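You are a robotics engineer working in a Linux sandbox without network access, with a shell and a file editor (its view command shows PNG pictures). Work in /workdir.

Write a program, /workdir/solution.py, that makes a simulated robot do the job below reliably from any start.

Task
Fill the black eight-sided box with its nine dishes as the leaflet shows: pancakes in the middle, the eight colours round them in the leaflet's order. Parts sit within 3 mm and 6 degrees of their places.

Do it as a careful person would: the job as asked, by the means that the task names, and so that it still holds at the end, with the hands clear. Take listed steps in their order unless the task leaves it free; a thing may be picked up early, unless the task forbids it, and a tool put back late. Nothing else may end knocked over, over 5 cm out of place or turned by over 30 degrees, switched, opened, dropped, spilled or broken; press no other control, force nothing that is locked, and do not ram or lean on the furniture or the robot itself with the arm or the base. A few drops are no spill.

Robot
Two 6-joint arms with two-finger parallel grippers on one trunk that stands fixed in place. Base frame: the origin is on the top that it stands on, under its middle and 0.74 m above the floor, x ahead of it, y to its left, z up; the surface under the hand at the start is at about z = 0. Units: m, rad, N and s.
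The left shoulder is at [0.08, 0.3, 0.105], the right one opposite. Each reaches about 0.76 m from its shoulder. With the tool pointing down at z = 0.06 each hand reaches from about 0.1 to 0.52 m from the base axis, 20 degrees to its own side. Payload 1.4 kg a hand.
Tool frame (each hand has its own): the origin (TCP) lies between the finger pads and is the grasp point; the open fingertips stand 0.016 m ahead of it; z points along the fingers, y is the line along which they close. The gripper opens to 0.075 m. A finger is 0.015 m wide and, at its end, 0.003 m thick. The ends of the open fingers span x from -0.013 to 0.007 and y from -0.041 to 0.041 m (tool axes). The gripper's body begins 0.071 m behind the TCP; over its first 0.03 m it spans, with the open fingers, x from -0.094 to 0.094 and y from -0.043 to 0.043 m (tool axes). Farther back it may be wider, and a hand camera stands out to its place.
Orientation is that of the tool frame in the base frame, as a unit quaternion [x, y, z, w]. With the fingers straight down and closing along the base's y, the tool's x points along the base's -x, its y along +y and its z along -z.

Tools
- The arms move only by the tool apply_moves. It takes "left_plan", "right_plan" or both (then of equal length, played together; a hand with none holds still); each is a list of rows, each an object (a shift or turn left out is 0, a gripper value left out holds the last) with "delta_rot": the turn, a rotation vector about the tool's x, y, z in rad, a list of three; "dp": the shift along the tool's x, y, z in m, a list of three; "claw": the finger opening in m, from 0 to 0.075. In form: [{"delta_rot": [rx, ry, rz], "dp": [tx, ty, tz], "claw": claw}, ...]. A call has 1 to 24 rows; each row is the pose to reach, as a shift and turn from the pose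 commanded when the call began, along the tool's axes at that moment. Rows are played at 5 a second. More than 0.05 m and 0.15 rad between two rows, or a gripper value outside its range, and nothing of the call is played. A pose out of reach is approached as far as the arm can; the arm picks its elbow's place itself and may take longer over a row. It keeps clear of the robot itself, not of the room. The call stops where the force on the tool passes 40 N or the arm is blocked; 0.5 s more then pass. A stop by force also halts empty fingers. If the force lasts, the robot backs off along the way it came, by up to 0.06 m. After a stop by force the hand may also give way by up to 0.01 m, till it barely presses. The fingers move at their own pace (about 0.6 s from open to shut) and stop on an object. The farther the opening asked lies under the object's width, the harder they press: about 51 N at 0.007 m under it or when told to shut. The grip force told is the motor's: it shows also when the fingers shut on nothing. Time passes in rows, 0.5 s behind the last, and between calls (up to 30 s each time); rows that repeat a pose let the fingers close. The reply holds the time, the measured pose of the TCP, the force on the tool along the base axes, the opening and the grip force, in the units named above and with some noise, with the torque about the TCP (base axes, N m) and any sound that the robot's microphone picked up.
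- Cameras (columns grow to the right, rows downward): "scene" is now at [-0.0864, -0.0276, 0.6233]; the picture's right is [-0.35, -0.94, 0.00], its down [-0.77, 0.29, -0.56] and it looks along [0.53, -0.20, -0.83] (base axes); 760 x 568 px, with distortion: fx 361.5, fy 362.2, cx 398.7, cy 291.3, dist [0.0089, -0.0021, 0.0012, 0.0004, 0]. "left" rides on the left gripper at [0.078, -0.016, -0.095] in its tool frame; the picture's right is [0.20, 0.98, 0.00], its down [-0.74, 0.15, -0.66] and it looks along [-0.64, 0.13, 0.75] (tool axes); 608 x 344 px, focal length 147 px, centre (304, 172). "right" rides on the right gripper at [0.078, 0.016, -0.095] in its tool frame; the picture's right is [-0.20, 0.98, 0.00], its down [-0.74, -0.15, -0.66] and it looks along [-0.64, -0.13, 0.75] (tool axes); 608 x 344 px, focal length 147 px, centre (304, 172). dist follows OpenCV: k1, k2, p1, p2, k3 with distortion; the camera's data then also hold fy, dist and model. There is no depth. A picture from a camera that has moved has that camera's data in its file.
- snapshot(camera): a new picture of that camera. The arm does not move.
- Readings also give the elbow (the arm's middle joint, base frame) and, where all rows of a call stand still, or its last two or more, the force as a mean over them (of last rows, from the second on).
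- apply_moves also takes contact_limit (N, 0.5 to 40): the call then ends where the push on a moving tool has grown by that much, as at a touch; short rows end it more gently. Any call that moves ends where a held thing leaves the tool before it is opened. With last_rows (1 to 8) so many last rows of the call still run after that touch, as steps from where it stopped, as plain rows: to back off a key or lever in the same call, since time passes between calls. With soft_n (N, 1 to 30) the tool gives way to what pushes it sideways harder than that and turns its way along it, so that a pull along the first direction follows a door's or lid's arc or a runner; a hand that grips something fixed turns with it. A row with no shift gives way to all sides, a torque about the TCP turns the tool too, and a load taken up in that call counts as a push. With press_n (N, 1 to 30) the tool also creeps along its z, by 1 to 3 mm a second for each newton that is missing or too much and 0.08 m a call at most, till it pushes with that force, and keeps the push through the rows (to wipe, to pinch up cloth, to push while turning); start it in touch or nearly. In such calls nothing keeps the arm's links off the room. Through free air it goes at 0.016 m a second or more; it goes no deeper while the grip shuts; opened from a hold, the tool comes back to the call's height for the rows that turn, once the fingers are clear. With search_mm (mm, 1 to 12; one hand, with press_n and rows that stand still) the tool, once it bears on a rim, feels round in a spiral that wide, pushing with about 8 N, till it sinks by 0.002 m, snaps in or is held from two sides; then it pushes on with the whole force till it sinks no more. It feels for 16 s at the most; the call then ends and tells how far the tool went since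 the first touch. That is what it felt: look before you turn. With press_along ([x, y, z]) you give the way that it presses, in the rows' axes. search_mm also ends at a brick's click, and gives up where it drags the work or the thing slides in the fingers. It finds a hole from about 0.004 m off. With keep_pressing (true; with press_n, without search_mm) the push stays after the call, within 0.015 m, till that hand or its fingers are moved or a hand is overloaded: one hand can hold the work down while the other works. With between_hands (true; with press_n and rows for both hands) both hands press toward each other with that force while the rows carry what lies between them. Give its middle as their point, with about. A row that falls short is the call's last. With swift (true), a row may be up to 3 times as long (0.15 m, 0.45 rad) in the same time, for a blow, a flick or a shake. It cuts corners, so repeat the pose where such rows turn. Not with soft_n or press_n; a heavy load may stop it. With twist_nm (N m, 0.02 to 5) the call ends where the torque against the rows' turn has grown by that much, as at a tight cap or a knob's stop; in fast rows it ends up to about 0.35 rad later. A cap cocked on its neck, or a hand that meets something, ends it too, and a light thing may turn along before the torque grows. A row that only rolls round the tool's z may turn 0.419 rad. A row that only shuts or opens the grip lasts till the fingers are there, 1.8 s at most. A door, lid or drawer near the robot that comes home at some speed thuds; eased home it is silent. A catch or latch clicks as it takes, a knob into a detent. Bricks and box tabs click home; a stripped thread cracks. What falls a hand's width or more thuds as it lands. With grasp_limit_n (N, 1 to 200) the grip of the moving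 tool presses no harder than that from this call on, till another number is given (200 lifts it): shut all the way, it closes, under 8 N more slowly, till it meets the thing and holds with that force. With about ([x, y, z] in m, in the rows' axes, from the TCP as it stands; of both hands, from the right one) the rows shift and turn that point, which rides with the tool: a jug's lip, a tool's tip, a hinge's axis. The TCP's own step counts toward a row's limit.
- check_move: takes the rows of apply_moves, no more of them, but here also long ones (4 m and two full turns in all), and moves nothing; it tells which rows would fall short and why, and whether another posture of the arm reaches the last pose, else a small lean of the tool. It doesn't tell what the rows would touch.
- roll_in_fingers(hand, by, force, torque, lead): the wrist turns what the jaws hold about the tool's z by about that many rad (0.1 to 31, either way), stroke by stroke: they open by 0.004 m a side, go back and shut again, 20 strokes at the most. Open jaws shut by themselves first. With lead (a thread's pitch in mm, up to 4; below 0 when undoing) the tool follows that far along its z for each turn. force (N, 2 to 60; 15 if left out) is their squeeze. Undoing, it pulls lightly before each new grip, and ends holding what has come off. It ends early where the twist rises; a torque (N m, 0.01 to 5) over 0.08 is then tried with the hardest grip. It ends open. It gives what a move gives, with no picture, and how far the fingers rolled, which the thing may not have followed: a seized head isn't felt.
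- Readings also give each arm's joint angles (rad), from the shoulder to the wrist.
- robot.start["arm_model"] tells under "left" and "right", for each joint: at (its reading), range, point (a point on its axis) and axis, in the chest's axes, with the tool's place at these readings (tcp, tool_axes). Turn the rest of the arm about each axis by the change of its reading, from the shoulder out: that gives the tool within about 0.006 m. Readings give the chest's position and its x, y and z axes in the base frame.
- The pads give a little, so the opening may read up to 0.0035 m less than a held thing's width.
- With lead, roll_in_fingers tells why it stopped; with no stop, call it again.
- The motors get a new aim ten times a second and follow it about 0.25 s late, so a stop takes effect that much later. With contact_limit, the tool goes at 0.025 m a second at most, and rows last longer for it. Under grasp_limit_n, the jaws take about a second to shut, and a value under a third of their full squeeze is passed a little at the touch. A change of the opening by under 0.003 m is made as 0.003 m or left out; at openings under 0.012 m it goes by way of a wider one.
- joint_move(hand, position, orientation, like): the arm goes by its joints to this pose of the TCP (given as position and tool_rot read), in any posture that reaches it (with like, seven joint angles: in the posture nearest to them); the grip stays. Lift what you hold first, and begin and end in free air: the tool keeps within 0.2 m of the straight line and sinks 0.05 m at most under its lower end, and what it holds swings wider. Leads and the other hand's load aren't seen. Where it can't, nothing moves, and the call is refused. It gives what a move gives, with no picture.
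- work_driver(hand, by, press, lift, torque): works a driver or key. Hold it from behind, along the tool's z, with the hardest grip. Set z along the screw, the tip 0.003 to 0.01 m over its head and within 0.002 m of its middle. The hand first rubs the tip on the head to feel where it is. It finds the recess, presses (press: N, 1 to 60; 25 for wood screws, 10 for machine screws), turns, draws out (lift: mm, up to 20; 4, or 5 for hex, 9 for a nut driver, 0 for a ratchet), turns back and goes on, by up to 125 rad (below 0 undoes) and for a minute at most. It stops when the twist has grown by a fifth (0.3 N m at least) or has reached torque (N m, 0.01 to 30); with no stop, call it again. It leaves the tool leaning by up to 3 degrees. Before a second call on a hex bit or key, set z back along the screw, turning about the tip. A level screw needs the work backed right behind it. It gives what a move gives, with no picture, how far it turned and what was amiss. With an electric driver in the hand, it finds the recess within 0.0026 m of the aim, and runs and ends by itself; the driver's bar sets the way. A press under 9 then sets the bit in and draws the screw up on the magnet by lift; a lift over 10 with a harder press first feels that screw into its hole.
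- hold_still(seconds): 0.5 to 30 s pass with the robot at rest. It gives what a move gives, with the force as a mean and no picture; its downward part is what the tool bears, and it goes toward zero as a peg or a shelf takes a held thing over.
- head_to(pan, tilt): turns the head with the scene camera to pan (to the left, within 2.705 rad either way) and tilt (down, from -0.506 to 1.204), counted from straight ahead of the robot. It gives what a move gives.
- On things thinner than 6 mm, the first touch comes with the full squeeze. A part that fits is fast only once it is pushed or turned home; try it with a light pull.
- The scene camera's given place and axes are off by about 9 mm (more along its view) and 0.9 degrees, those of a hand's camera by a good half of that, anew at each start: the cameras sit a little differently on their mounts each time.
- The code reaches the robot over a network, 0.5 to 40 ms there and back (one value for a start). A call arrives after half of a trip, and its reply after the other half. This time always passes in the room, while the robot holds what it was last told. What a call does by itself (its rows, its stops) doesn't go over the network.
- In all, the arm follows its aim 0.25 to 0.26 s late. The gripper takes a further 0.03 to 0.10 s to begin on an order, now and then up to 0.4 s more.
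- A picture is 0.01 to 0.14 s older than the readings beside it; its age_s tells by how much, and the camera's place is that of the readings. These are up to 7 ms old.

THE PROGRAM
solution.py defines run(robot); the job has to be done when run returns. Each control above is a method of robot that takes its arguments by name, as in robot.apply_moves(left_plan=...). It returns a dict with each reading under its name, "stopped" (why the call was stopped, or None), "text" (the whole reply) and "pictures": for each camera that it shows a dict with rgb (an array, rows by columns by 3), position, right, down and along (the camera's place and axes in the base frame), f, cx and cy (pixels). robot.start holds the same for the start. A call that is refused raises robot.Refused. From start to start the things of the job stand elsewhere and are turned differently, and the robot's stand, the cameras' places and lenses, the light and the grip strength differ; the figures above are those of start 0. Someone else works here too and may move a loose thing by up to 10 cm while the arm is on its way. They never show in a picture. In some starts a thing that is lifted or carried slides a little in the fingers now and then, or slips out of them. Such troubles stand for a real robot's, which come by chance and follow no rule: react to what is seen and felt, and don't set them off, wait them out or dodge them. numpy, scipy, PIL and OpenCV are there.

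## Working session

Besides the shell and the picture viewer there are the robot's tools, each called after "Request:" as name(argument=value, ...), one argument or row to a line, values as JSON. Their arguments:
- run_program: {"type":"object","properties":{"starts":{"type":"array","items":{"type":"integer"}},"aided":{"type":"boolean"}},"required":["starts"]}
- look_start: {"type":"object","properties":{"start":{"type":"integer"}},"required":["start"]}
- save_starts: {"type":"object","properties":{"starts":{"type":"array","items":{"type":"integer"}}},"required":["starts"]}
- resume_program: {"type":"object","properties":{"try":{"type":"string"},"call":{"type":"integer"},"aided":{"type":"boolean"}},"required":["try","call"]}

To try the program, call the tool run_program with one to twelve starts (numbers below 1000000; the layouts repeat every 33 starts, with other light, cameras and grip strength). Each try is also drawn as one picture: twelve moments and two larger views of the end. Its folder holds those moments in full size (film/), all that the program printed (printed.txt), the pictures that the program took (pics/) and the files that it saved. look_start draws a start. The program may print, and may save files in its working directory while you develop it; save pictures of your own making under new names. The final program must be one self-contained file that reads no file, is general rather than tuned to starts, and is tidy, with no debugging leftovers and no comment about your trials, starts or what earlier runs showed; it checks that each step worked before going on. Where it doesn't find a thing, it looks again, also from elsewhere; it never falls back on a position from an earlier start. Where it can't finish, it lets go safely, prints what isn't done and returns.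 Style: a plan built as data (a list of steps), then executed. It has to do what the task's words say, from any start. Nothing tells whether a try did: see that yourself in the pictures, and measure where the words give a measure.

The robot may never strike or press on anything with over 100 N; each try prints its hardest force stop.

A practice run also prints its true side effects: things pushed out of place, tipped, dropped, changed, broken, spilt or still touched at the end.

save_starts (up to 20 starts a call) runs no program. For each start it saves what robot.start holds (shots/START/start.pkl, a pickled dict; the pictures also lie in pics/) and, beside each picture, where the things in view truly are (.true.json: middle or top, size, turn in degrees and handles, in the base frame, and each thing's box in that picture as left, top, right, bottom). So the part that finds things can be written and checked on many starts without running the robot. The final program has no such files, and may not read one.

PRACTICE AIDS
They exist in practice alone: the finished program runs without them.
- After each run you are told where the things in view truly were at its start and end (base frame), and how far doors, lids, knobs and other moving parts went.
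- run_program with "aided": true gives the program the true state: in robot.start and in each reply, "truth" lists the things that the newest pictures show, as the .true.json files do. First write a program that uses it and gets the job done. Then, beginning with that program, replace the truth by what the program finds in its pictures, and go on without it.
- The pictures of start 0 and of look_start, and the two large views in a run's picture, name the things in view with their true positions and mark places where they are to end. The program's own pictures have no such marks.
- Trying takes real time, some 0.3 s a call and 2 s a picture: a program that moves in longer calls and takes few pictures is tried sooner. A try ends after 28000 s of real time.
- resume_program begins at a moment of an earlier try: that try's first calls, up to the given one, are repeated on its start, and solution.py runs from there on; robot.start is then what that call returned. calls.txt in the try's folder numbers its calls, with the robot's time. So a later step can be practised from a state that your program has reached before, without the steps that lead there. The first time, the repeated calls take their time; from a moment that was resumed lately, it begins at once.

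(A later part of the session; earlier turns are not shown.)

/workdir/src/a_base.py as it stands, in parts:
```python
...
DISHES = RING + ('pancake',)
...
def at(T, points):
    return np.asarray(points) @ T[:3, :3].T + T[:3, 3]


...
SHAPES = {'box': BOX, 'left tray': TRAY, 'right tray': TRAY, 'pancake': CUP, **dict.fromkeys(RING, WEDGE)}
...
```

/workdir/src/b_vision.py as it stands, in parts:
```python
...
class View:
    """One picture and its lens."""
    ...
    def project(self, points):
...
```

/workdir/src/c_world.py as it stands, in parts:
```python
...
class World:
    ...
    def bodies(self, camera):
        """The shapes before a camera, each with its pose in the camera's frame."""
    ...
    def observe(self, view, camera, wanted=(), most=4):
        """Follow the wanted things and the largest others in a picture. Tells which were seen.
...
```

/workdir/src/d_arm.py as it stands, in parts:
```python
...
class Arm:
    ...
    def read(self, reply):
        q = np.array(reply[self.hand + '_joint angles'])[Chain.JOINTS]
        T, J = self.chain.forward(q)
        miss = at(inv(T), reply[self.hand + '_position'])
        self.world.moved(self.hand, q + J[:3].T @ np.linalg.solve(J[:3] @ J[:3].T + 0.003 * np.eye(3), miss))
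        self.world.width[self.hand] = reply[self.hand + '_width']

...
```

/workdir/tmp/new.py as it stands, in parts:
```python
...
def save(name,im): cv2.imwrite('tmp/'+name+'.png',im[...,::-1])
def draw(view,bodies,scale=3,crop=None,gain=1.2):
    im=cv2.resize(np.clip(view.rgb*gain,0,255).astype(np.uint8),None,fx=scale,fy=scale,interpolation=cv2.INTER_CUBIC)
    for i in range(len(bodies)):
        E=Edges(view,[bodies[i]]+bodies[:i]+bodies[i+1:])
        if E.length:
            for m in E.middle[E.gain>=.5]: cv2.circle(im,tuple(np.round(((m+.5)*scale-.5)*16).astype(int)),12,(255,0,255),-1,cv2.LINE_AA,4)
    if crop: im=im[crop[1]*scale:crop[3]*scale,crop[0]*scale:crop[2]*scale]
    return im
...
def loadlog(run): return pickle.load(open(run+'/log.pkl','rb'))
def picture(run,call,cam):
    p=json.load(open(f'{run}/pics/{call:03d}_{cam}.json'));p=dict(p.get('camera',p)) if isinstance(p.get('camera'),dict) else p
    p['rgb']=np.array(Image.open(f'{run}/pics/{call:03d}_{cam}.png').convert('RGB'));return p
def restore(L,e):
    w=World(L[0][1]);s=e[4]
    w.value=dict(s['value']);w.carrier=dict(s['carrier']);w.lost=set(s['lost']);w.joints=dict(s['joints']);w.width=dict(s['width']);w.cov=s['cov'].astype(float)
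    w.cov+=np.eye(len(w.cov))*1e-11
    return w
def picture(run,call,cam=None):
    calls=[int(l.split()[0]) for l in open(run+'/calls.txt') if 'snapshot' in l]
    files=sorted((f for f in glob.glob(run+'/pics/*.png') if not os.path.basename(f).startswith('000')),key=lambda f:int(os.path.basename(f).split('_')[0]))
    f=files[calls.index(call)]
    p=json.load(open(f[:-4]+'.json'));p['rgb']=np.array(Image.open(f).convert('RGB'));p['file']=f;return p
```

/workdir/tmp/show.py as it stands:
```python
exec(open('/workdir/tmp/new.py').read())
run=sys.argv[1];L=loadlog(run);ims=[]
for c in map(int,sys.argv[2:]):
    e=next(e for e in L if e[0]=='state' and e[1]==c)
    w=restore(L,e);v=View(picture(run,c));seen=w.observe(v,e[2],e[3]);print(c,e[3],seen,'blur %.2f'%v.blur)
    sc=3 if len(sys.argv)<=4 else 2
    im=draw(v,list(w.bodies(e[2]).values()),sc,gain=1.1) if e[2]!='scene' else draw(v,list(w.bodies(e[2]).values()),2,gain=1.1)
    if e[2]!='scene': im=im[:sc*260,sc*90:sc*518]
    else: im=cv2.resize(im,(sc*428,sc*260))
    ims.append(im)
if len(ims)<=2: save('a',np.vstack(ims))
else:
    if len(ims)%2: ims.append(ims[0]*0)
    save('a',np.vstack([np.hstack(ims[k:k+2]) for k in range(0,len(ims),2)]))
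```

```bash
cd /workdir; grep -v "steer\|  File\|^    \|no fit" runs/007_start0/notes.txt | cut -c1-170; echo; grep -n "TROUBLE" runs/007_start1/notes.txt | cut -c1-150;  grep -n "TROUBLE" runs/007_start3/notes.txt | cut -c1-150
```

```text
[1 0s] search scene still lost ['beef', 'red cabbage', 'red pepper']
[11 40s] CAL right offsets [ 1.71 -0.41  7.04  6.55 -9.17  3.91] base [-3.25  0.38 -1.18 -3.95 -7.89  0.23] mount [-0.51 -1.88 -4.42 -1.1   7.35  2.58]
[12 40s] search right still lost ['beef', 'red cabbage']
[13 40s] search scene still lost ['beef', 'red cabbage']
[15 54s] search right still lost []
[15 54s] PICK red pepper right lean 0 at [ 322.58 -521.55    4.95]
[22 72s]   grip 0.04 0.054
[24 75s] LOWER red pepper box [ 297.27 -141.62] in hand [-0.56  1.27 -7.  ] lean 7.7
[41 104s]   grip 0.065 0.0652
[43 106s] RELEASED red pepper box [0.88 0.05 0.21] True
[43 106s] PICK red cabbage right lean 0 at [ 198.08 -427.49    4.77]
[50 119s]   grip 0.04 0.0544
[52 122s] LOWER red cabbage box [ 231.39 -191.92] in hand [ 4.09 -0.16  1.04] lean 0.7
[66 145s]   grip 0.065 0.0652
[68 148s] RELEASED red cabbage box [0.92 0.1  0.1 ] True
[68 148s] PICK beef right lean 0 at [ 186.4  -529.85    4.91]
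[76 163s]   grip 0.04 0.0544
[78 166s] LOWER beef box [ 280.29 -258.14] in hand [-0.03  0.47 -0.08] lean 0.2
[90 184s]   grip 0.065 0.0652
[92 187s] RELEASED beef box [0.6  0.07 0.24] True
[92 187s] PICK carrot right lean 0 at [ 327.32 -412.29    4.96]
[99 199s]   grip 0.04 0.054
[101 202s] LOWER carrot box [ 346.24 -209.36] in hand [-0.34  0.3  -0.11] lean 0.8
[120 228s]   grip 0.065 0.0652
[122 231s] RELEASED carrot box [0.45 0.02 0.22] True
[122 231s] PICK black mushroom right lean 0 at [161.33  82.93   5.  ]
[130 249s]   grip 0.04 0.054
[132 252s] LOWER black mushroom box [ 335.39 -165.58] in hand [-0.02  0.2  -0.46] lean 0.2
[145 277s]   grip 0.065 0.0652
[147 280s] RELEASED black mushroom box [0.47 0.24 0.25] True
[147 280s] PICK egg yolk right lean 8 at [246.16  85.85   4.96]
[152 293s]   LOSE ('box',)
[152 293s] search right still lost ['black mushroom', 'box']
[160 314s]   grip 0.04 0.0544
[163 318s] search right still lost ['black mushroom', 'box']
[164 318s] search scene still lost ['black mushroom', 'box']
[167 337s] search right still lost ['black mushroom', 'box']
[168 337s] search scene still lost ['black mushroom']
[168 337s] LOWER egg yolk box [ 241.91 -233.65] in hand [-0.26 -0.34  0.61] lean 11.9
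[171 365s]   LOSE ('carrot',)
[171 365s] search right still lost ['black mushroom', 'carrot']
[181 391s]   grip 0.065 0.0652
[183 394s]   LOSE ('box',)
[183 394s] RELEASED egg yolk box [0.79 0.03 0.21] False
[184 394s] search right still lost ['black mushroom', 'box', 'egg yolk']
[185 394s] search scene still lost ['black mushroom', 'box', 'egg yolk']
[188 420s] search right still lost ['black mushroom', 'box', 'egg yolk']
[189 420s] search scene still lost ['black mushroom', 'box', 'egg yolk']
[191 444s] search right still lost ['black mushroom', 'box']
[192 444s] search scene still lost ['black mushroom', 'box']
[194 463s] search right still lost ['black mushroom']
[195 463s] search right still lost ['black mushroom']
[196 463s] search scene still lost []
[196 463s] PICK egg yolk right lean 0 at [ 247.5  -231.37    7.03]
[206 496s]   grip 0.04 0.0544
[208 500s] LOWER egg yolk box [ 244.38 -231.84] in hand [-0.15  0.43 -0.39] lean 2.0
[220 516s]   grip 0.065 0.0652
[222 519s] RELEASED egg yolk box [0.9  0.2  0.51] True
[222 519s] PICK cucumber right lean 0 at [163.75 -10.01   4.93]
[231 537s]   grip 0.04 0.0544
[233 540s] LOWER cucumber table [160.72  -9.24] in hand [4.02 0.15 0.61] lean 0.3
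[246 563s]   grip 0.065 0.0652
[248 566s] RELEASED cucumber table [285.47   6.24  98.52] False
[248 566s] PICK cucumber right lean 0 at [161.36  -8.72   5.06]
[256 582s]   grip 0.04 0.054
[258 585s] LOWER cucumber box [ 323.91 -243.35] in hand [ 0.16  0.2  -0.84] lean 0.8
[280 615s]   grip 0.065 0.0652
[282 618s] RELEASED cucumber box [0.44 0.17 0.38] True
[282 618s] TROUBLE no way to the box for: radish
[282 618s] TROUBLE no way to the box for: radish
[282 618s] TROUBLE no way to the box for: radish
[282 618s] TROUBLE no way to the box for: radish
[282 618s] TROUBLE no way to the box for: radish
[282 618s] TROUBLE no way to the box for: radish
[282 618s] TROUBLE no way to the box for: radish
[282 618s] TROUBLE no way to the box for: radish
[282 618s] TROUBLE no way to the box for: radish
[282 618s] Traceback (most recent call last):
<run_path>.Trouble: no way to the box for: radish


33:[78 157s] TROUBLE lost sight of: carrot
92:[281 477s] TROUBLE the black mushroom does not go down
99:[315 518s] TROUBLE the black mushroom does not go down
108:[339 551s] TROUBLE lost sight of: black mushroom
122:[357 585s] TROUBLE lost sight of: radish
140:[400 662s] TROUBLE lost sight of: radish
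156:[426 709s] TROUBLE lost sight of: cucumber
162:[429 714s] TROUBLE lost sight of: cucumber
168:[432 719s] TROUBLE lost sight of: cucumber
174:[435 724s] TROUBLE lost sight of: cucumber
15:[56 120s] TROUBLE the red pepper does not go down
43:[117 215s] TROUBLE lost sight of: red cabbage
68:[148 278s] TROUBLE lost sight of: red cabbage
79:[163 298s] TROUBLE lost sight of: red cabbage
89:[171 310s] TROUBLE lost sight of: red cabbage
99:[180 324s] TROUBLE lost sight of: red cabbage
109:[189 337s] TROUBLE lost sight of: red cabbage
119:[200 353s] TROUBLE lost sight of: red cabbage
129:[208 365s] TROUBLE lost sight of: red cabbage
```

View /workdir/runs/007_start0/film.png

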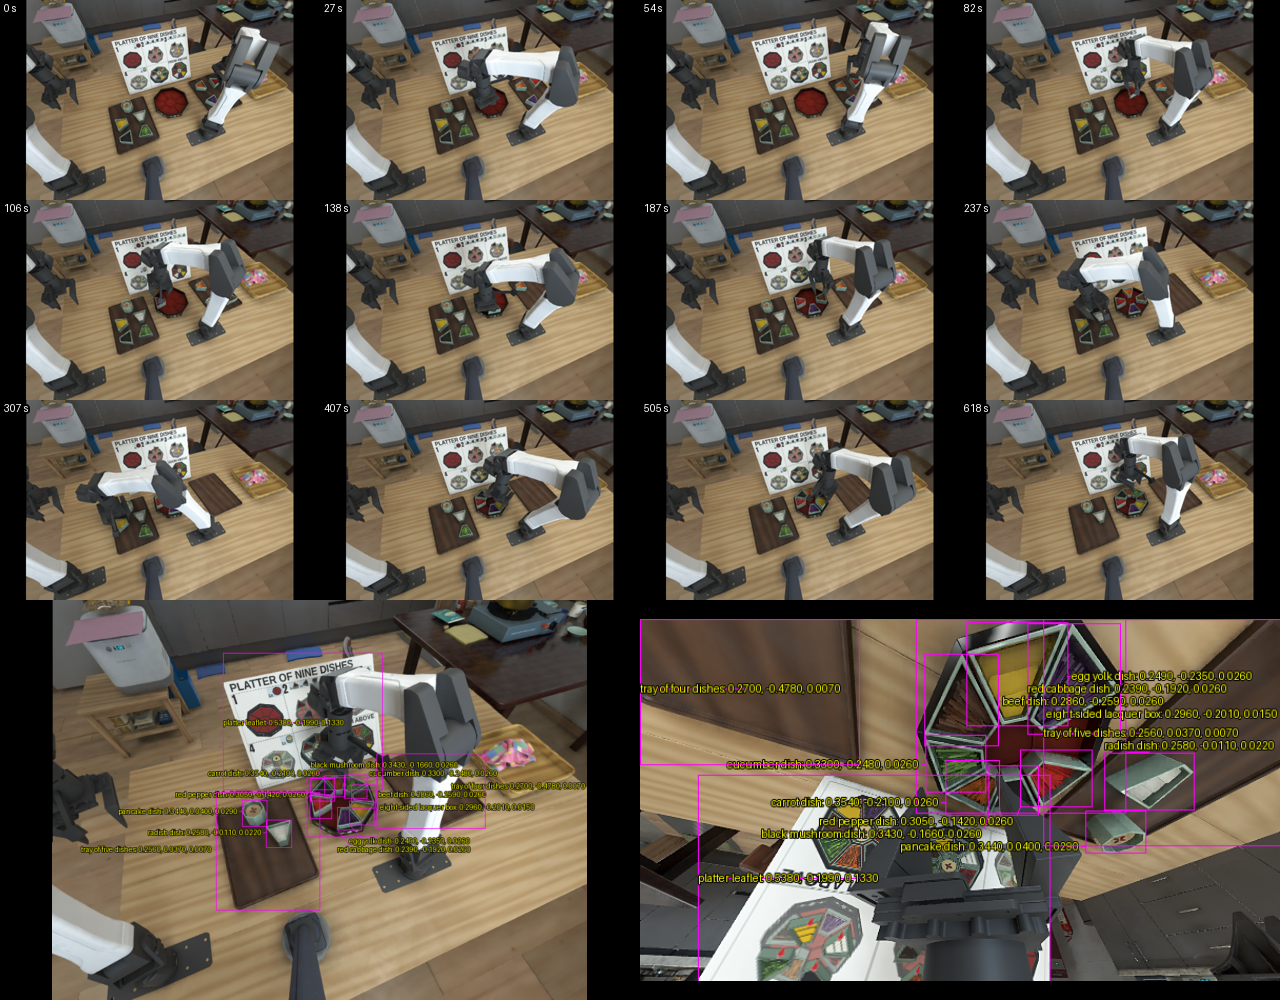

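```bash
cd /workdir; export OMP_NUM_THREADS=1; grep "no fit" runs/007_start0/notes.txt | cut -c1-70 | awk '{printf "%s | ", $0} END {print ""}' | sed 's/  no fit right//g' | cut -c1-3000; python3 tmp/show.py runs/007_start0 21 24 152 183
```

```text
[15 54s]  carrot 0.53 275 | [98 197s]  box 0.60 312 | [152 293s]  box 0.57 305 | [152 293s]  box 0.57 302 | [171 365s]  carrot 0.25 435 | [171 365s]  carrot 0.29 418 | [171 365s]  carrot 0.33 417 | [177 383s]  red pepper 0.52 203 | [183 394s]  box 0.61 442 | [183 394s]  box 0.62 441 | [184 394s]  red pepper 0.55 199 | [194 463s]  red cabbage 0.58 447 | 
21 ('red pepper',) {'right tray', 'red pepper', 'carrot'} blur 0.83
24 ('red pepper',) {'box', 'red pepper', 'carrot', 'right tray'} blur 0.83
152 ('egg yolk',) {'cucumber', 'egg yolk', 'radish'} blur 0.82
183 ('egg yolk',) {'beef', 'egg yolk', 'red cabbage'} blur 0.80
```

View /workdir/tmp/a.png

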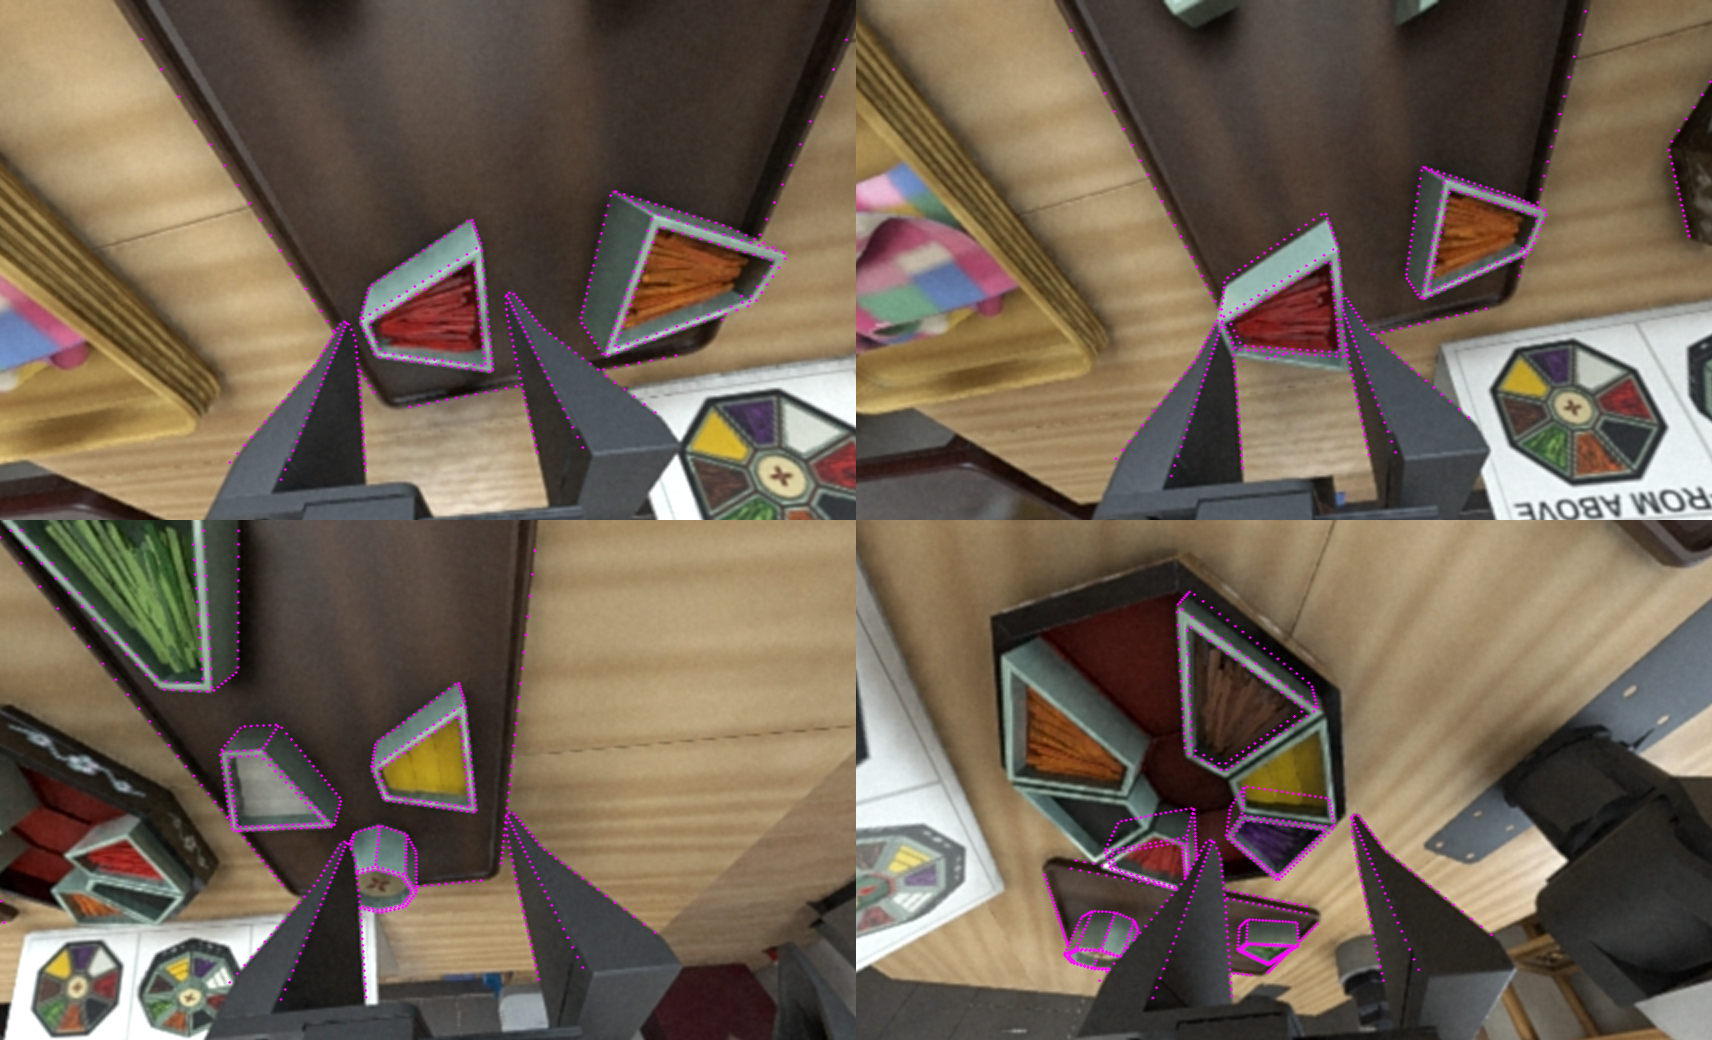

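```bash
cd /workdir; export OMP_NUM_THREADS=1; sed -n '28,34p;84,110p;114,123p;148,157p' runs/007_start1/notes.txt | cut -c1-130; python3 tmp/show.py runs/007_start1 78 339 357 426
```

```text
[75 152s]   steer 0.6/1.4 [ 0.44  0.12 -0.44 -0.08  0.08  0.03] calls 2
[76 154s]   grip 0.04 0.054
[78 157s]   no fit right carrot 0.62 409
[78 157s]   no fit right carrot 0.62 409
[78 157s]   no fit right carrot 0.62 409
[78 157s] TROUBLE lost sight of: carrot
[79 160s]   grip 0.04 0.054
[252 440s]   steer 0.6/3.4 [ 0.03 -0.   -0.55 -0.03  0.02 -0.01] calls 2
[254 442s]   steer 0.4/1.4 [-0.33  0.18 -0.22 -0.02 -0.02  0.04] calls 2
[255 444s]   grip 0.04 0.0542
[257 447s] LOWER black mushroom box [ 340.83 -129.74] in hand [-0.53 -0.12  0.64] lean 13.1
[262 454s]   steer 0.5/1.2 [-0.04 -0.24  0.39 -0.14  0.02 -0.14] calls 3
[266 459s]   steer 0.5/1.0 [ 0.24  0.13  0.29  0.12  0.22 -0.11] calls 4
[274 469s]   no fit right black mushroom 0.61 368
[281 477s]   steer 3.0/1.2 [ 1.84 -0.71 -2.26  0.01 -0.27 -0.24] calls 15
[281 477s] TROUBLE the black mushroom does not go down
[282 479s]   grip 0.04 0.0542
[283 482s] LOWER black mushroom box [ 340.82 -129.74] in hand [-0.57  0.31  0.97] lean 12.9
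[297 497s]   steer 0.7/1.2 [ 0.01  0.13 -0.44 -0.08  0.2  -0.54] calls 12
[300 501s]   steer 0.8/1.0 [ 0.4   0.01  0.61 -0.04  0.17 -0.28] calls 3
[315 518s]   no fit right black mushroom 0.62 366
[315 518s]   steer 4.6/1.2 [ 2.32  2.22 -1.66  2.35 -0.61  1.37] calls 15
[315 518s] TROUBLE the black mushroom does not go down
[316 521s]   grip 0.04 0.0542
[317 524s] LOWER black mushroom box [ 340.81 -129.72] in hand [ 1.55 -0.01 -0.14] lean 8.0
[326 534s]   no fit right black mushroom 0.60 388
[335 544s]   steer 1.1/1.2 [-0.36 -0.41 -0.62 -0.48 -0.39 -0.39] calls 16
[337 548s]   steer 0.3/1.0 [ 0.12  0.24 -0.18 -0.01 -0.05  0.06] calls 2
[339 551s]   no fit right black mushroom 0.58 373
[339 551s]   no fit right black mushroom 0.60 345
[339 551s]   no fit right black mushroom 0.69 227
[339 551s] TROUBLE lost sight of: black mushroom
[340 554s]   grip 0.04 0.0542
[341 557s] LOWER black mushroom box [ 340.86 -129.75] in hand [-1.52  0.09 -0.21] lean 12.4
[352 573s]   grip 0.065 0.0652
[354 576s] RELEASED black mushroom box [1.36 0.16 0.04] True
[354 576s] PICK radish right lean 0 at [321.44   9.98   5.01]
[357 585s]   no fit right radish 0.09 341
[357 585s]   no fit right radish 0.12 327
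[357 585s]   no fit right radish 0.21 342
[357 585s]   LOSE ('radish',)
[357 585s]   LOSE ('radish',)
[357 585s] TROUBLE lost sight of: radish
[358 585s] search right still lost []
[414 687s] PICK cucumber right lean 0 at [236.8    8.72   4.  ]
[418 695s]   steer 0.7/3.4 [-0.28  0.21 -0.56 -0.01 -0.08  0.  ] calls 2
[420 697s]   steer 0.9/1.4 [-0.85  0.03 -0.16  0.05 -0.   -0.16] calls 2
[421 699s]   grip 0.04 0.0541
[423 702s] LOWER cucumber table [234.3    9.81] in hand [ 3.92  0.14 -0.35] lean 0.5
[426 709s]   no fit right cucumber 0.57 418
[426 709s]   no fit right cucumber 0.59 418
[426 709s]   no fit right cucumber 0.58 418
[426 709s] TROUBLE lost sight of: cucumber
[427 713s]   grip 0.04 0.054
78 ('carrot',) {'box', 'right tray', 'red cabbage'} blur 0.80
339 ('black mushroom', 'box') {'box', 'egg yolk', 'red cabbage', 'red pepper'} blur 0.82
357 ('radish',) {'left tray', 'pancake', 'cucumber'} blur 0.80
426 ('cucumber',) {'box', 'black mushroom', 'red pepper'} blur 0.79
```

View /workdir/tmp/a.png

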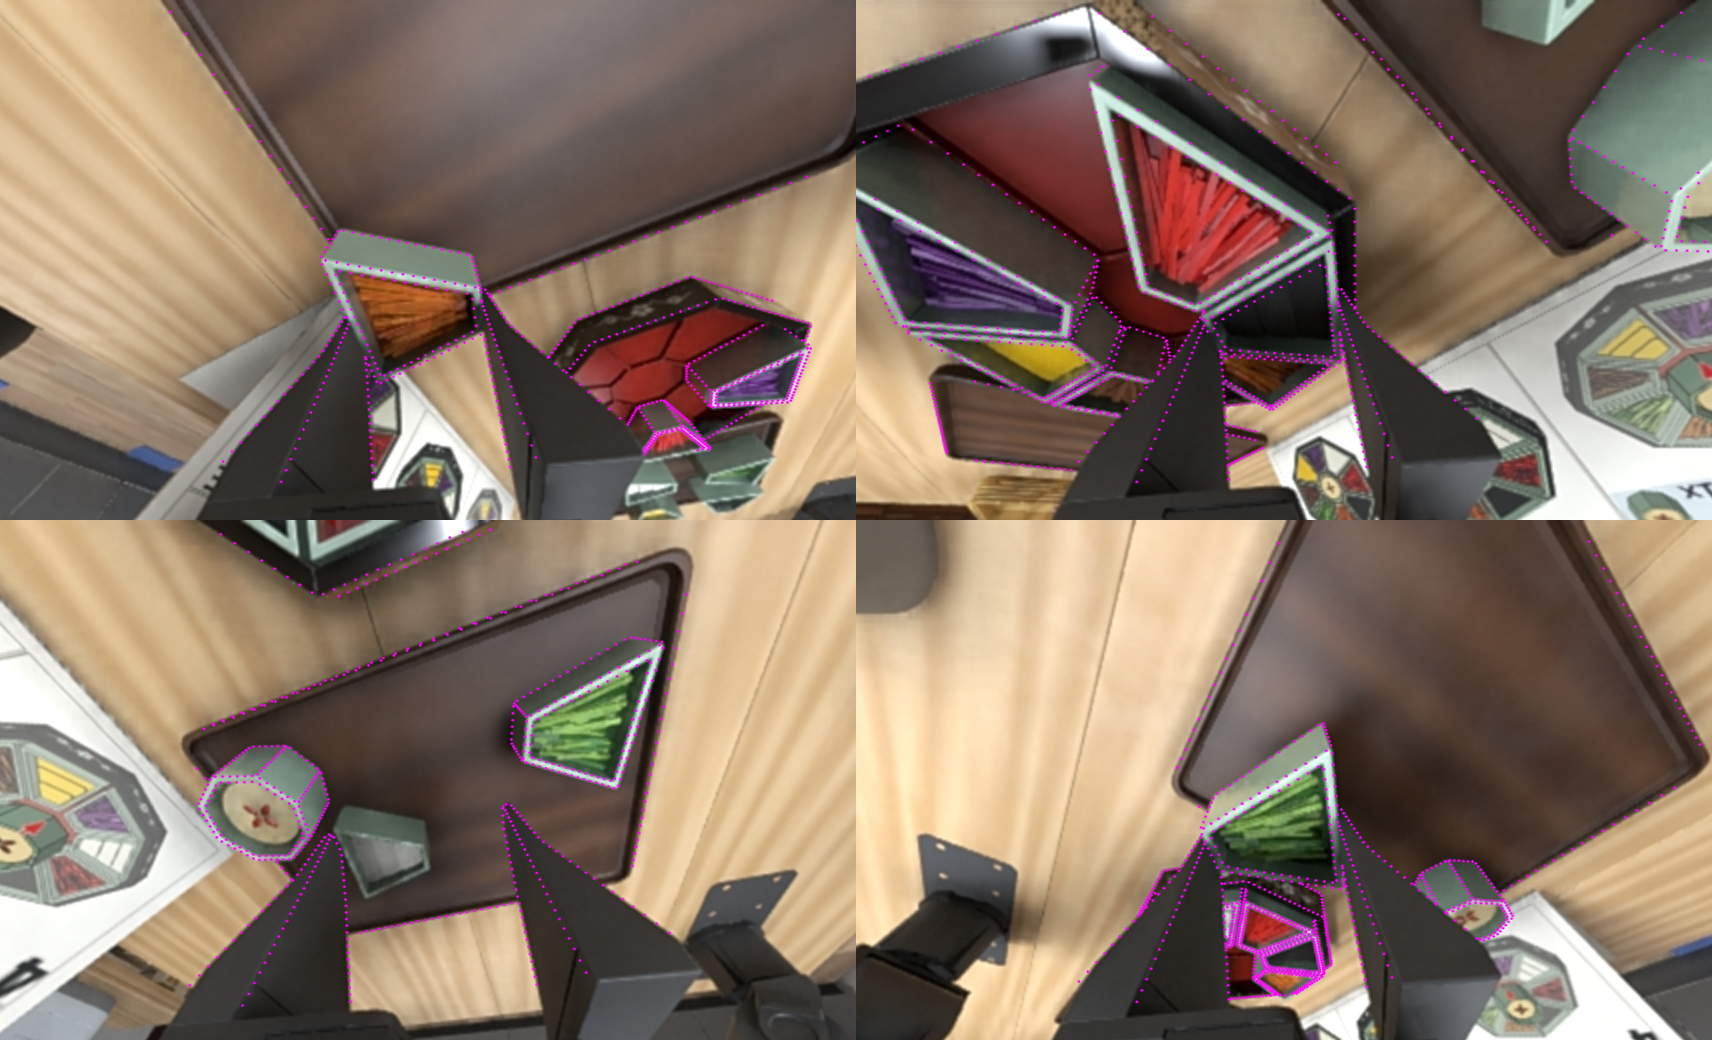

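```bash
cd /workdir; export OMP_NUM_THREADS=1; cat > tmp/held.py <<'E'
# held dish: my lean / height vs truth, and the fit's miss; also truth jumps
import sys,pickle,numpy as np
np.set_printoptions(precision=1,suppress=True,linewidth=200,formatter={'float':lambda x:'%5.1f'%x})
L=pickle.load(open(sys.argv[1]+'/log.pkl','rb'));a,b=(int(sys.argv[2]),int(sys.argv[3])) if len(sys.argv)>2 else (0,0)
M={(e[1],e[3]):e for e in L if e[0]=='measure'};last={};touched={}
for e in L:
    if e[0]=='seen':
        _,c,cam,W,T,seen,car=e
        for n,t in T.items():
            held=car.get(n) in('left','right')
            if held: touched[n]=c
            if n in last and not held and touched.get(n,0)<last[n][0] and (np.abs(np.subtract(t.get('centre',[0]*3),last[n][1].get('centre',[0]*3))).max()>0.0025 or abs(t.get('yaw',0)-last[n][1].get('yaw',0))>3): print('JUMP',n,last[n][0],c,last[n][1]['centre'],last[n][1].get('yaw'),t['centre'],t.get('yaw'),t.get('tilt'))
            last[n]=(c,t)
        for n in W:
            if a<=c<=b and car.get(n) in ('left','right') and n in T:
                P=W[n];m=M.get((c,n));top=0.0467 if n=='pancake' else .0328
                print(c,n[-6:],'lean %.1f true %s'%(np.degrees(np.arccos(min(1,P[2,2]))),T[n]['tilt']),'z %.1f true %.0f'%(P[2,3]*1e3,T[n]['foot_top_z'][0]*1e3),('q %.2f chi %.0f miss %s sd %s'%(m[4],m[5],m[6]*[1e3,1e3,1e3,57,57,57],m[7]*[1e3,1e3,1e3,57,57,57])) if m else '')
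E
python3 tmp/held.py runs/007_start1 255 355;python3 tmp/held.py runs/007_start0 20 45; python3 tmp/held.py runs/007_start3 20 125
```

```text
257 shroom lean 10.7 true 6 z 59.5 true 54 q 0.78 chi 8 miss [ -0.1   1.7   0.6   5.4  -0.1   0.6] sd [  0.3   0.4   0.3   0.5   0.6   0.4]
259 shroom lean 0.8 true 5 z 60.3 true 56 q 0.71 chi 10 miss [  1.3   1.2   1.1   0.6  -0.9   1.4] sd [  0.4   0.4   0.4   0.5   0.6   0.4]
262 shroom lean 0.4 true 5 z 44.2 true 40 q 0.74 chi 6 miss [  1.1   0.7   0.7   0.3  -1.1   1.0] sd [  0.4   0.4   0.4   0.5   0.6   0.4]
264 shroom lean 0.4 true 5 z 29.2 true 25 q 0.71 chi 9 miss [  0.7  -1.1  -0.4  -0.8  -0.8   0.4] sd [  0.5   0.8   0.6   0.6   0.7   0.5]
266 shroom lean 0.5 true 5 z 29.1 true 24 q 0.73 chi 6 miss [ -0.2  -1.7  -1.1  -0.9   0.1  -0.3] sd [  0.7   1.0   0.8   0.7   0.9   0.7]
274 shroom lean 0.6 true 5 z 15.0 true 10 q 0.66 chi 8 miss [ -1.3  -2.0  -1.3  -1.1   1.6  -1.2] sd [  0.5   0.7   0.5   0.6   0.7   0.5]
281 shroom lean 0.7 true 5 z 15.1 true 10 q 0.67 chi 1 miss [  0.4   0.2   0.3  -0.1  -0.3   0.6] sd [  0.6   0.9   0.7   0.6   0.8   0.6]
285 shroom lean 0.6 true 5 z 61.1 true 56 q 0.68 chi 10 miss [  0.3   1.5   1.0   0.9  -0.2   0.5] sd [  0.4   0.5   0.4   0.5   0.6   0.4]
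287 shroom lean 0.8 true 5 z 43.8 true 39 q 0.70 chi 3 miss [  0.4   0.9   0.5   0.5  -0.5   0.3] sd [  0.4   0.4   0.4   0.5   0.6   0.4]
294 shroom lean 0.7 true 6 z 45.5 true 41 q 0.74 chi 2 miss [  0.4   0.6   0.3   0.4  -0.4   0.3] sd [  0.4   0.4   0.4   0.5   0.6   0.4]
297 shroom lean 0.5 true 5 z 45.6 true 41 q 0.70 chi 1 miss [  0.3   0.5   0.3   0.2  -0.3   0.3] sd [  0.4   0.4   0.4   0.5   0.6   0.4]
300 shroom lean 0.4 true 5 z 28.6 true 24 q 0.70 chi 9 miss [ -0.4  -2.4  -1.5  -1.1  -0.0  -0.3] sd [  0.7   1.2   0.9   0.8   1.0   0.8]
308 shroom lean 0.2 true 6 z 15.6 true 10 q 0.63 chi 2 miss [ -0.5  -1.5  -0.8  -0.9   0.6  -0.5] sd [  0.8   1.0   0.8   0.7   1.0   0.8]
315 shroom lean 5.5 true 6 z 14.4 true 10 q 0.68 chi 73 miss [ -1.5  -1.9  -1.5  -5.4   1.7  -2.1] sd [  0.5   0.7   0.5   0.6   0.8   0.5]
319 shroom lean 0.9 true 0 z 59.9 true 60 q 0.66 chi 4 miss [ -0.4  -0.4  -0.9   0.1   0.7  -0.2] sd [  0.4   0.3   0.3   0.5   0.6   0.3]
321 shroom lean 0.6 true 0 z 43.6 true 44 q 0.62 chi 1 miss [ -0.1   0.1  -0.2   0.2   0.2  -0.1] sd [  0.4   0.3   0.3   0.5   0.6   0.3]
326 shroom lean 4.3 true 1 z 44.6 true 45 q 0.72 chi 63 miss [ -0.4  -0.7  -0.4   3.8   0.7   0.2] sd [  0.4   0.6   0.5   0.5   0.6   0.4]
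333 shroom lean 2.7 true 2 z 45.5 true 44 q 0.73 chi 5 miss [ -0.1   1.4   1.0   0.8  -0.0   0.2] sd [  0.4   0.5   0.4   0.5   0.6   0.4]
335 shroom lean 1.5 true 3 z 45.9 true 44 q 0.71 chi 5 miss [ -0.1   1.1   0.7   0.7  -0.0   0.3] sd [  0.4   0.4   0.4   0.5   0.6   0.4]
337 shroom lean 0.2 true 4 z 30.0 true 27 q 0.72 chi 4 miss [ -0.0  -1.3  -0.7  -0.9   0.2  -0.3] sd [  0.4   0.6   0.5   0.5   0.7   0.4]
339 shroom lean 0.4 true 4 z 11.1 true 8 
343 shroom lean 0.8 true 4 z 61.7 true 58 q 0.71 chi 7 miss [ -0.0   1.3   0.8   0.9  -0.0   0.5] sd [  0.4   0.5   0.4   0.5   0.7   0.4]
345 shroom lean 0.6 true 4 z 45.2 true 42 q 0.70 chi 2 miss [  0.0   0.6   0.4   0.3   0.0   0.1] sd [  0.4   0.4   0.4   0.5   0.7   0.4]
348 shroom lean 0.4 true 5 z 28.7 true 25 q 0.73 chi 6 miss [ -0.1  -1.7  -1.0  -1.1   0.2  -0.6] sd [  0.4   0.6   0.5   0.5   0.6   0.4]
351 shroom lean 0.5 true 5 z 10.7 true 8 q 0.67 chi 11 miss [ -0.3  -1.0  -1.7   0.3   0.9  -0.2] sd [  0.4   0.7   0.5   0.6   0.7   0.4]
JUMP radish 354 357 [0.315, 0.01, 0.022] -95.0 [0.356, 0.062, 0.022] -97.0 0
24 pepper lean 8.0 true 0 z 50.3 true 57 q 0.71 chi 40 miss [ -0.4   2.6  -7.4   7.4   2.1   0.6] sd [  0.4   0.6   0.5   0.6   0.7   0.4]
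28 pepper lean 0.7 true 7 z 60.5 true 63 q 0.68 chi 2 miss [ -0.4   0.1  -0.5   0.5   0.4  -0.0] sd [  0.4   0.7   0.5   0.7   0.7   0.3]
32 pepper lean 0.4 true 7 z 43.1 true 46 q 0.69 chi 1 miss [ -0.2  -0.1  -0.4   0.2   0.4  -0.1] sd [  0.4   0.7   0.5   0.7   0.7   0.3]
36 pepper lean 0.3 true 8 z 30.4 true 33 q 0.67 chi 1 miss [ -0.2   0.2  -0.1   0.2   0.5  -0.2] sd [  0.4   0.7   0.5   0.7   0.7   0.3]
40 pepper lean 0.4 true 8 z 10.5 true 13 q 0.67 chi 1 miss [ -0.2   0.2   0.1   0.2   0.5  -0.0] sd [  0.4   0.6   0.5   0.7   0.7   0.3]
27 pepper lean 3.4 true 3 z 53.9 true 52 q 0.69 chi 6 miss [  0.6  -0.4  -2.8   3.3  -1.0   1.0] sd [  0.4   0.3   0.4   0.5   0.7   0.3]
30 pepper lean 3.4 true 12 z 58.0 true 46 q 0.77 chi 242 miss [ -0.1   3.9  -1.8  -3.4  -1.9   0.4] sd [  0.5   0.6   0.5   0.8   0.9   0.3]
33 pepper lean 0.5 true 9 z 44.1 true 33 q 0.77 chi 1 miss [  0.0  -0.9  -0.6  -1.3   0.2  -0.3] sd [  0.4   0.9   0.8   1.1   0.9   0.3]
41 pepper lean 0.5 true 8 z 28.5 true 18 q 0.78 chi 8 miss [ -0.5  -4.0  -3.2  -4.5   1.6  -0.6] sd [  0.5   1.4   1.1   1.5   1.0   0.3]
49 pepper lean 1.0 true 6 z 17.2 true 8 q 0.81 chi 8 miss [ -0.2  -2.9  -2.3  -3.3   1.0  -0.3] sd [  0.4   1.0   0.8   1.1   0.9   0.3]
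56 pepper lean 1.3 true 5 z 16.6 true 9 q 0.82 chi 7 miss [ -0.7  -3.8  -3.1  -4.2   1.9  -0.4] sd [  0.5   1.3   1.1   1.5   1.0   0.3]
60 pepper lean 0.6 true 7 z 58.6 true 50 q 0.84 chi 7 miss [ -0.5  -2.4  -2.1  -2.3   1.1  -0.1] sd [  0.5   1.0   0.8   1.2   0.9   0.3]
63 pepper lean 0.7 true 6 z 43.5 true 35 q 0.82 chi 7 miss [ -1.1  -3.7  -3.1  -4.1   2.5  -0.7] sd [  0.5   1.3   1.1   1.6   1.1   0.4]
69 pepper lean 0.6 true 6 z 28.9 true 21 q 0.82 chi 7 miss [ -0.7  -3.3  -2.6  -3.8   1.9  -0.4] sd [  0.5   1.2   1.0   1.5   1.0   0.4]
77 pepper lean 0.3 true 5 z 15.6 true 9 q 0.84 chi 8 miss [ -0.6  -3.3  -2.6  -4.1   1.8  -0.5] sd [  0.5   1.2   1.0   1.5   1.0   0.3]
84 pepper lean 0.2 true 4 z 15.4 true 9 q 0.84 chi 7 miss [ -0.7  -3.1  -2.5  -3.9   1.8  -0.5] sd [  0.5   1.1   0.9   1.4   1.0   0.3]
97 pepper lean 5.8 true 5 z 58.5 true 55 q 0.85 chi 1 miss [ -0.6  -0.0   0.1   0.6   1.2  -0.1] sd [  0.3   0.3   0.3   0.5   0.6   0.3]
99 pepper lean 0.4 true 1 z 58.1 true 58 q 0.85 chi 0 miss [ -0.2  -0.1  -0.1  -0.2   0.2  -0.1] sd [  0.3   0.3   0.3   0.5   0.7   0.3]
102 pepper lean 0.1 true 1 z 44.4 true 44 q 0.82 chi 0 miss [ -0.0  -0.0  -0.0  -0.1   0.1   0.0] sd [  0.3   0.3   0.3   0.5   0.7   0.3]
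104 pepper lean 0.4 true 1 z 44.1 true 43 q 0.83 chi 0 miss [  0.1   0.0   0.0   0.1  -0.1   0.1] sd [  0.3   0.3   0.3   0.5   0.7   0.3]
107 pepper lean 0.1 true 1 z 28.8 true 28 q 0.84 chi 0 miss [ -0.0  -0.1  -0.1  -0.1   0.2  -0.2] sd [  0.3   0.3   0.3   0.5   0.7   0.3]
109 pepper lean 0.2 true 1 z 10.4 true 10 q 0.88 chi 1 miss [  0.1  -0.4  -0.1  -0.4  -0.1  -0.0] sd [  0.3   0.3   0.3   0.5   0.7   0.3]
JUMP red cabbage 115 117 [0.221, -0.4, 0.022] -148.0 [0.263, -0.452, 0.022] -146.0 0
```

```bash
cd /workdir; export OMP_NUM_THREADS=1; cat > tmp/zoom.py <<'E'
exec(open('/workdir/tmp/new.py').read())
ims=[]
for arg in sys.argv[1:]:
    run,c=arg.split(':');run=glob.glob('runs/*'+run)[-1] if not run.startswith('runs') else run;c=int(c);L=loadlog(run)
    e=next(e for e in L if e[0]=='state' and e[1]==c)
    w=restore(L,e);v=View(picture(run,c));seen=w.observe(v,e[2],e[3])
    B=w.bodies(e[2]);n=e[3][0];uv=v.project(at(B[n][1],B[n][0].middle)).astype(int);crop=(uv[0]-52,uv[1]-48,uv[0]+52,uv[1]+48)
    raw=cv2.resize(np.clip(255*(v.rgb/255)**.75,0,255).astype(np.uint8),None,fx=4,fy=4,interpolation=cv2.INTER_CUBIC)[crop[1]*4:crop[3]*4,crop[0]*4:crop[2]*4]
    ims.append(np.vstack([raw,draw(v,list(B.values()),4,crop)]))
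save('a',np.hstack(ims))
E
python3 tmp/zoom.py 007_start3:27 007_start3:30 007_start3:49 007_start1:264
```

```text
(no output)
```

View /workdir/tmp/a.png

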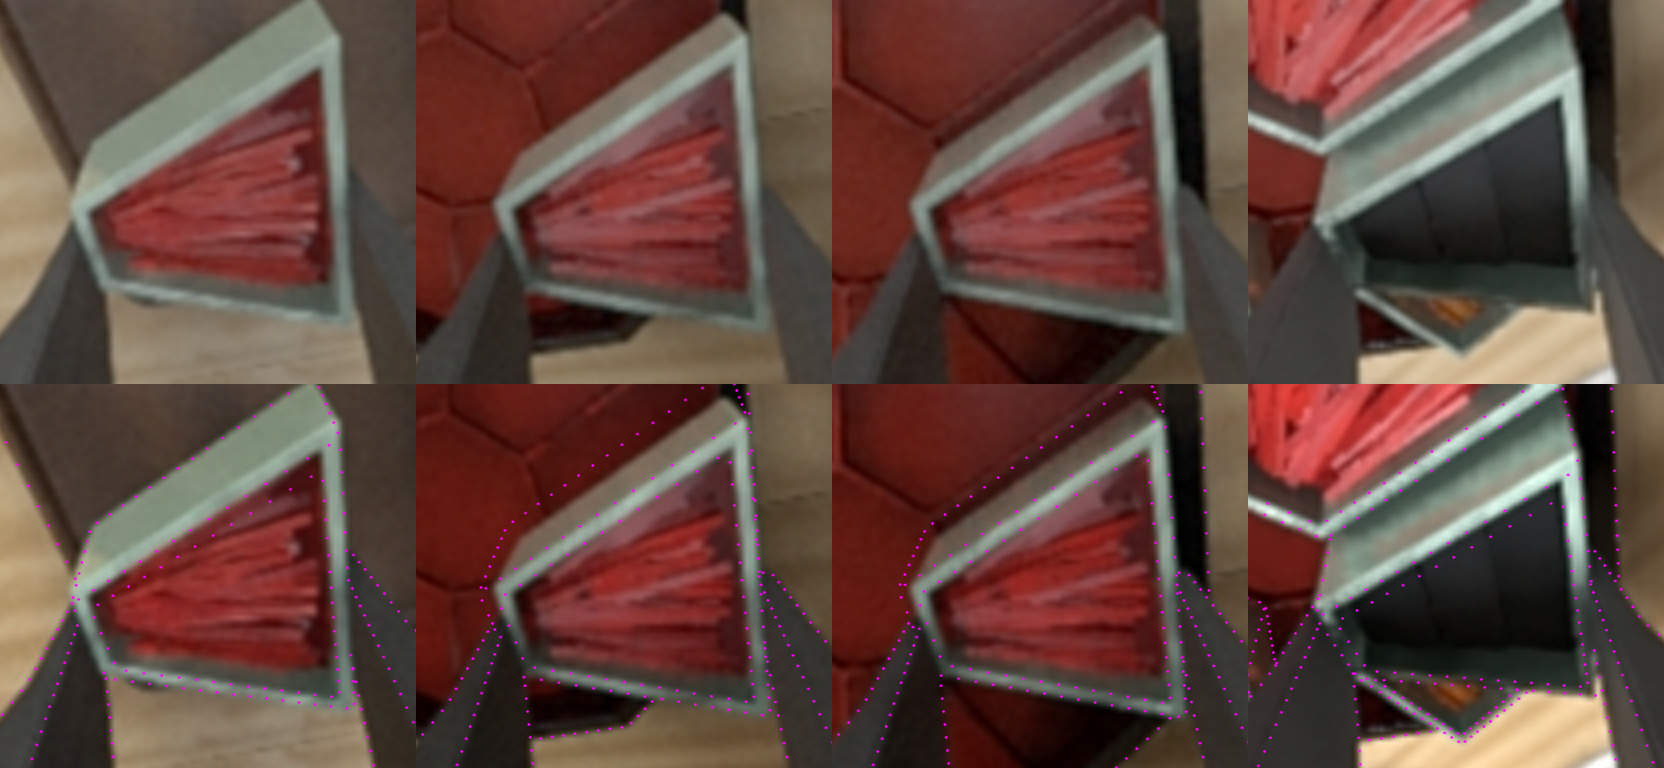

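```bash
cd /workdir; export OMP_NUM_THREADS=1; cp -r src tmp/src_v1; cat > tmp/mkbench.py <<'E'
# frames with a held dish: picture, camera pose, other bodies, tool pose, truth
exec(open('/workdir/tmp/new.py').read())
out=[]
for run in sys.argv[2:]:
    L=loadlog(run);S={e[1]:e for e in L if e[0]=='seen'};st=[e for e in L if e[0]=='state']
    for i,e in enumerate(st[:-1]):
        c,cam=e[1],e[2];s=e[4]
        held=[n for n in DISHES if s['carrier'].get(n)==cam and n not in s['lost']]
        if not held or held[0] not in S[c][4]: continue
        n=held[0]
        first=st[i-1][4]['carrier'].get(n)!=cam
        if first: nominal=s['value'][n]
        w=restore(L,e);W=S[c][3]
        C=W[cam]@w.value[cam,'mount']
        out.append(dict(run=run,call=c,name=n,cam=cam,pic=picture(run,c),C=C,tool=W[cam],nominal=nominal,width=s['width'][cam],others={k:T for k,T in W.items() if k in SHAPES and k!=n},truth=S[c][4][n],first=first))
print(len(out));pickle.dump(out,open(sys.argv[1],'wb'))
E
python3 tmp/mkbench.py tmp/held1.pkl runs/006_start0 runs/007_start0 runs/007_start1 runs/007_start3
```

```text
204
```

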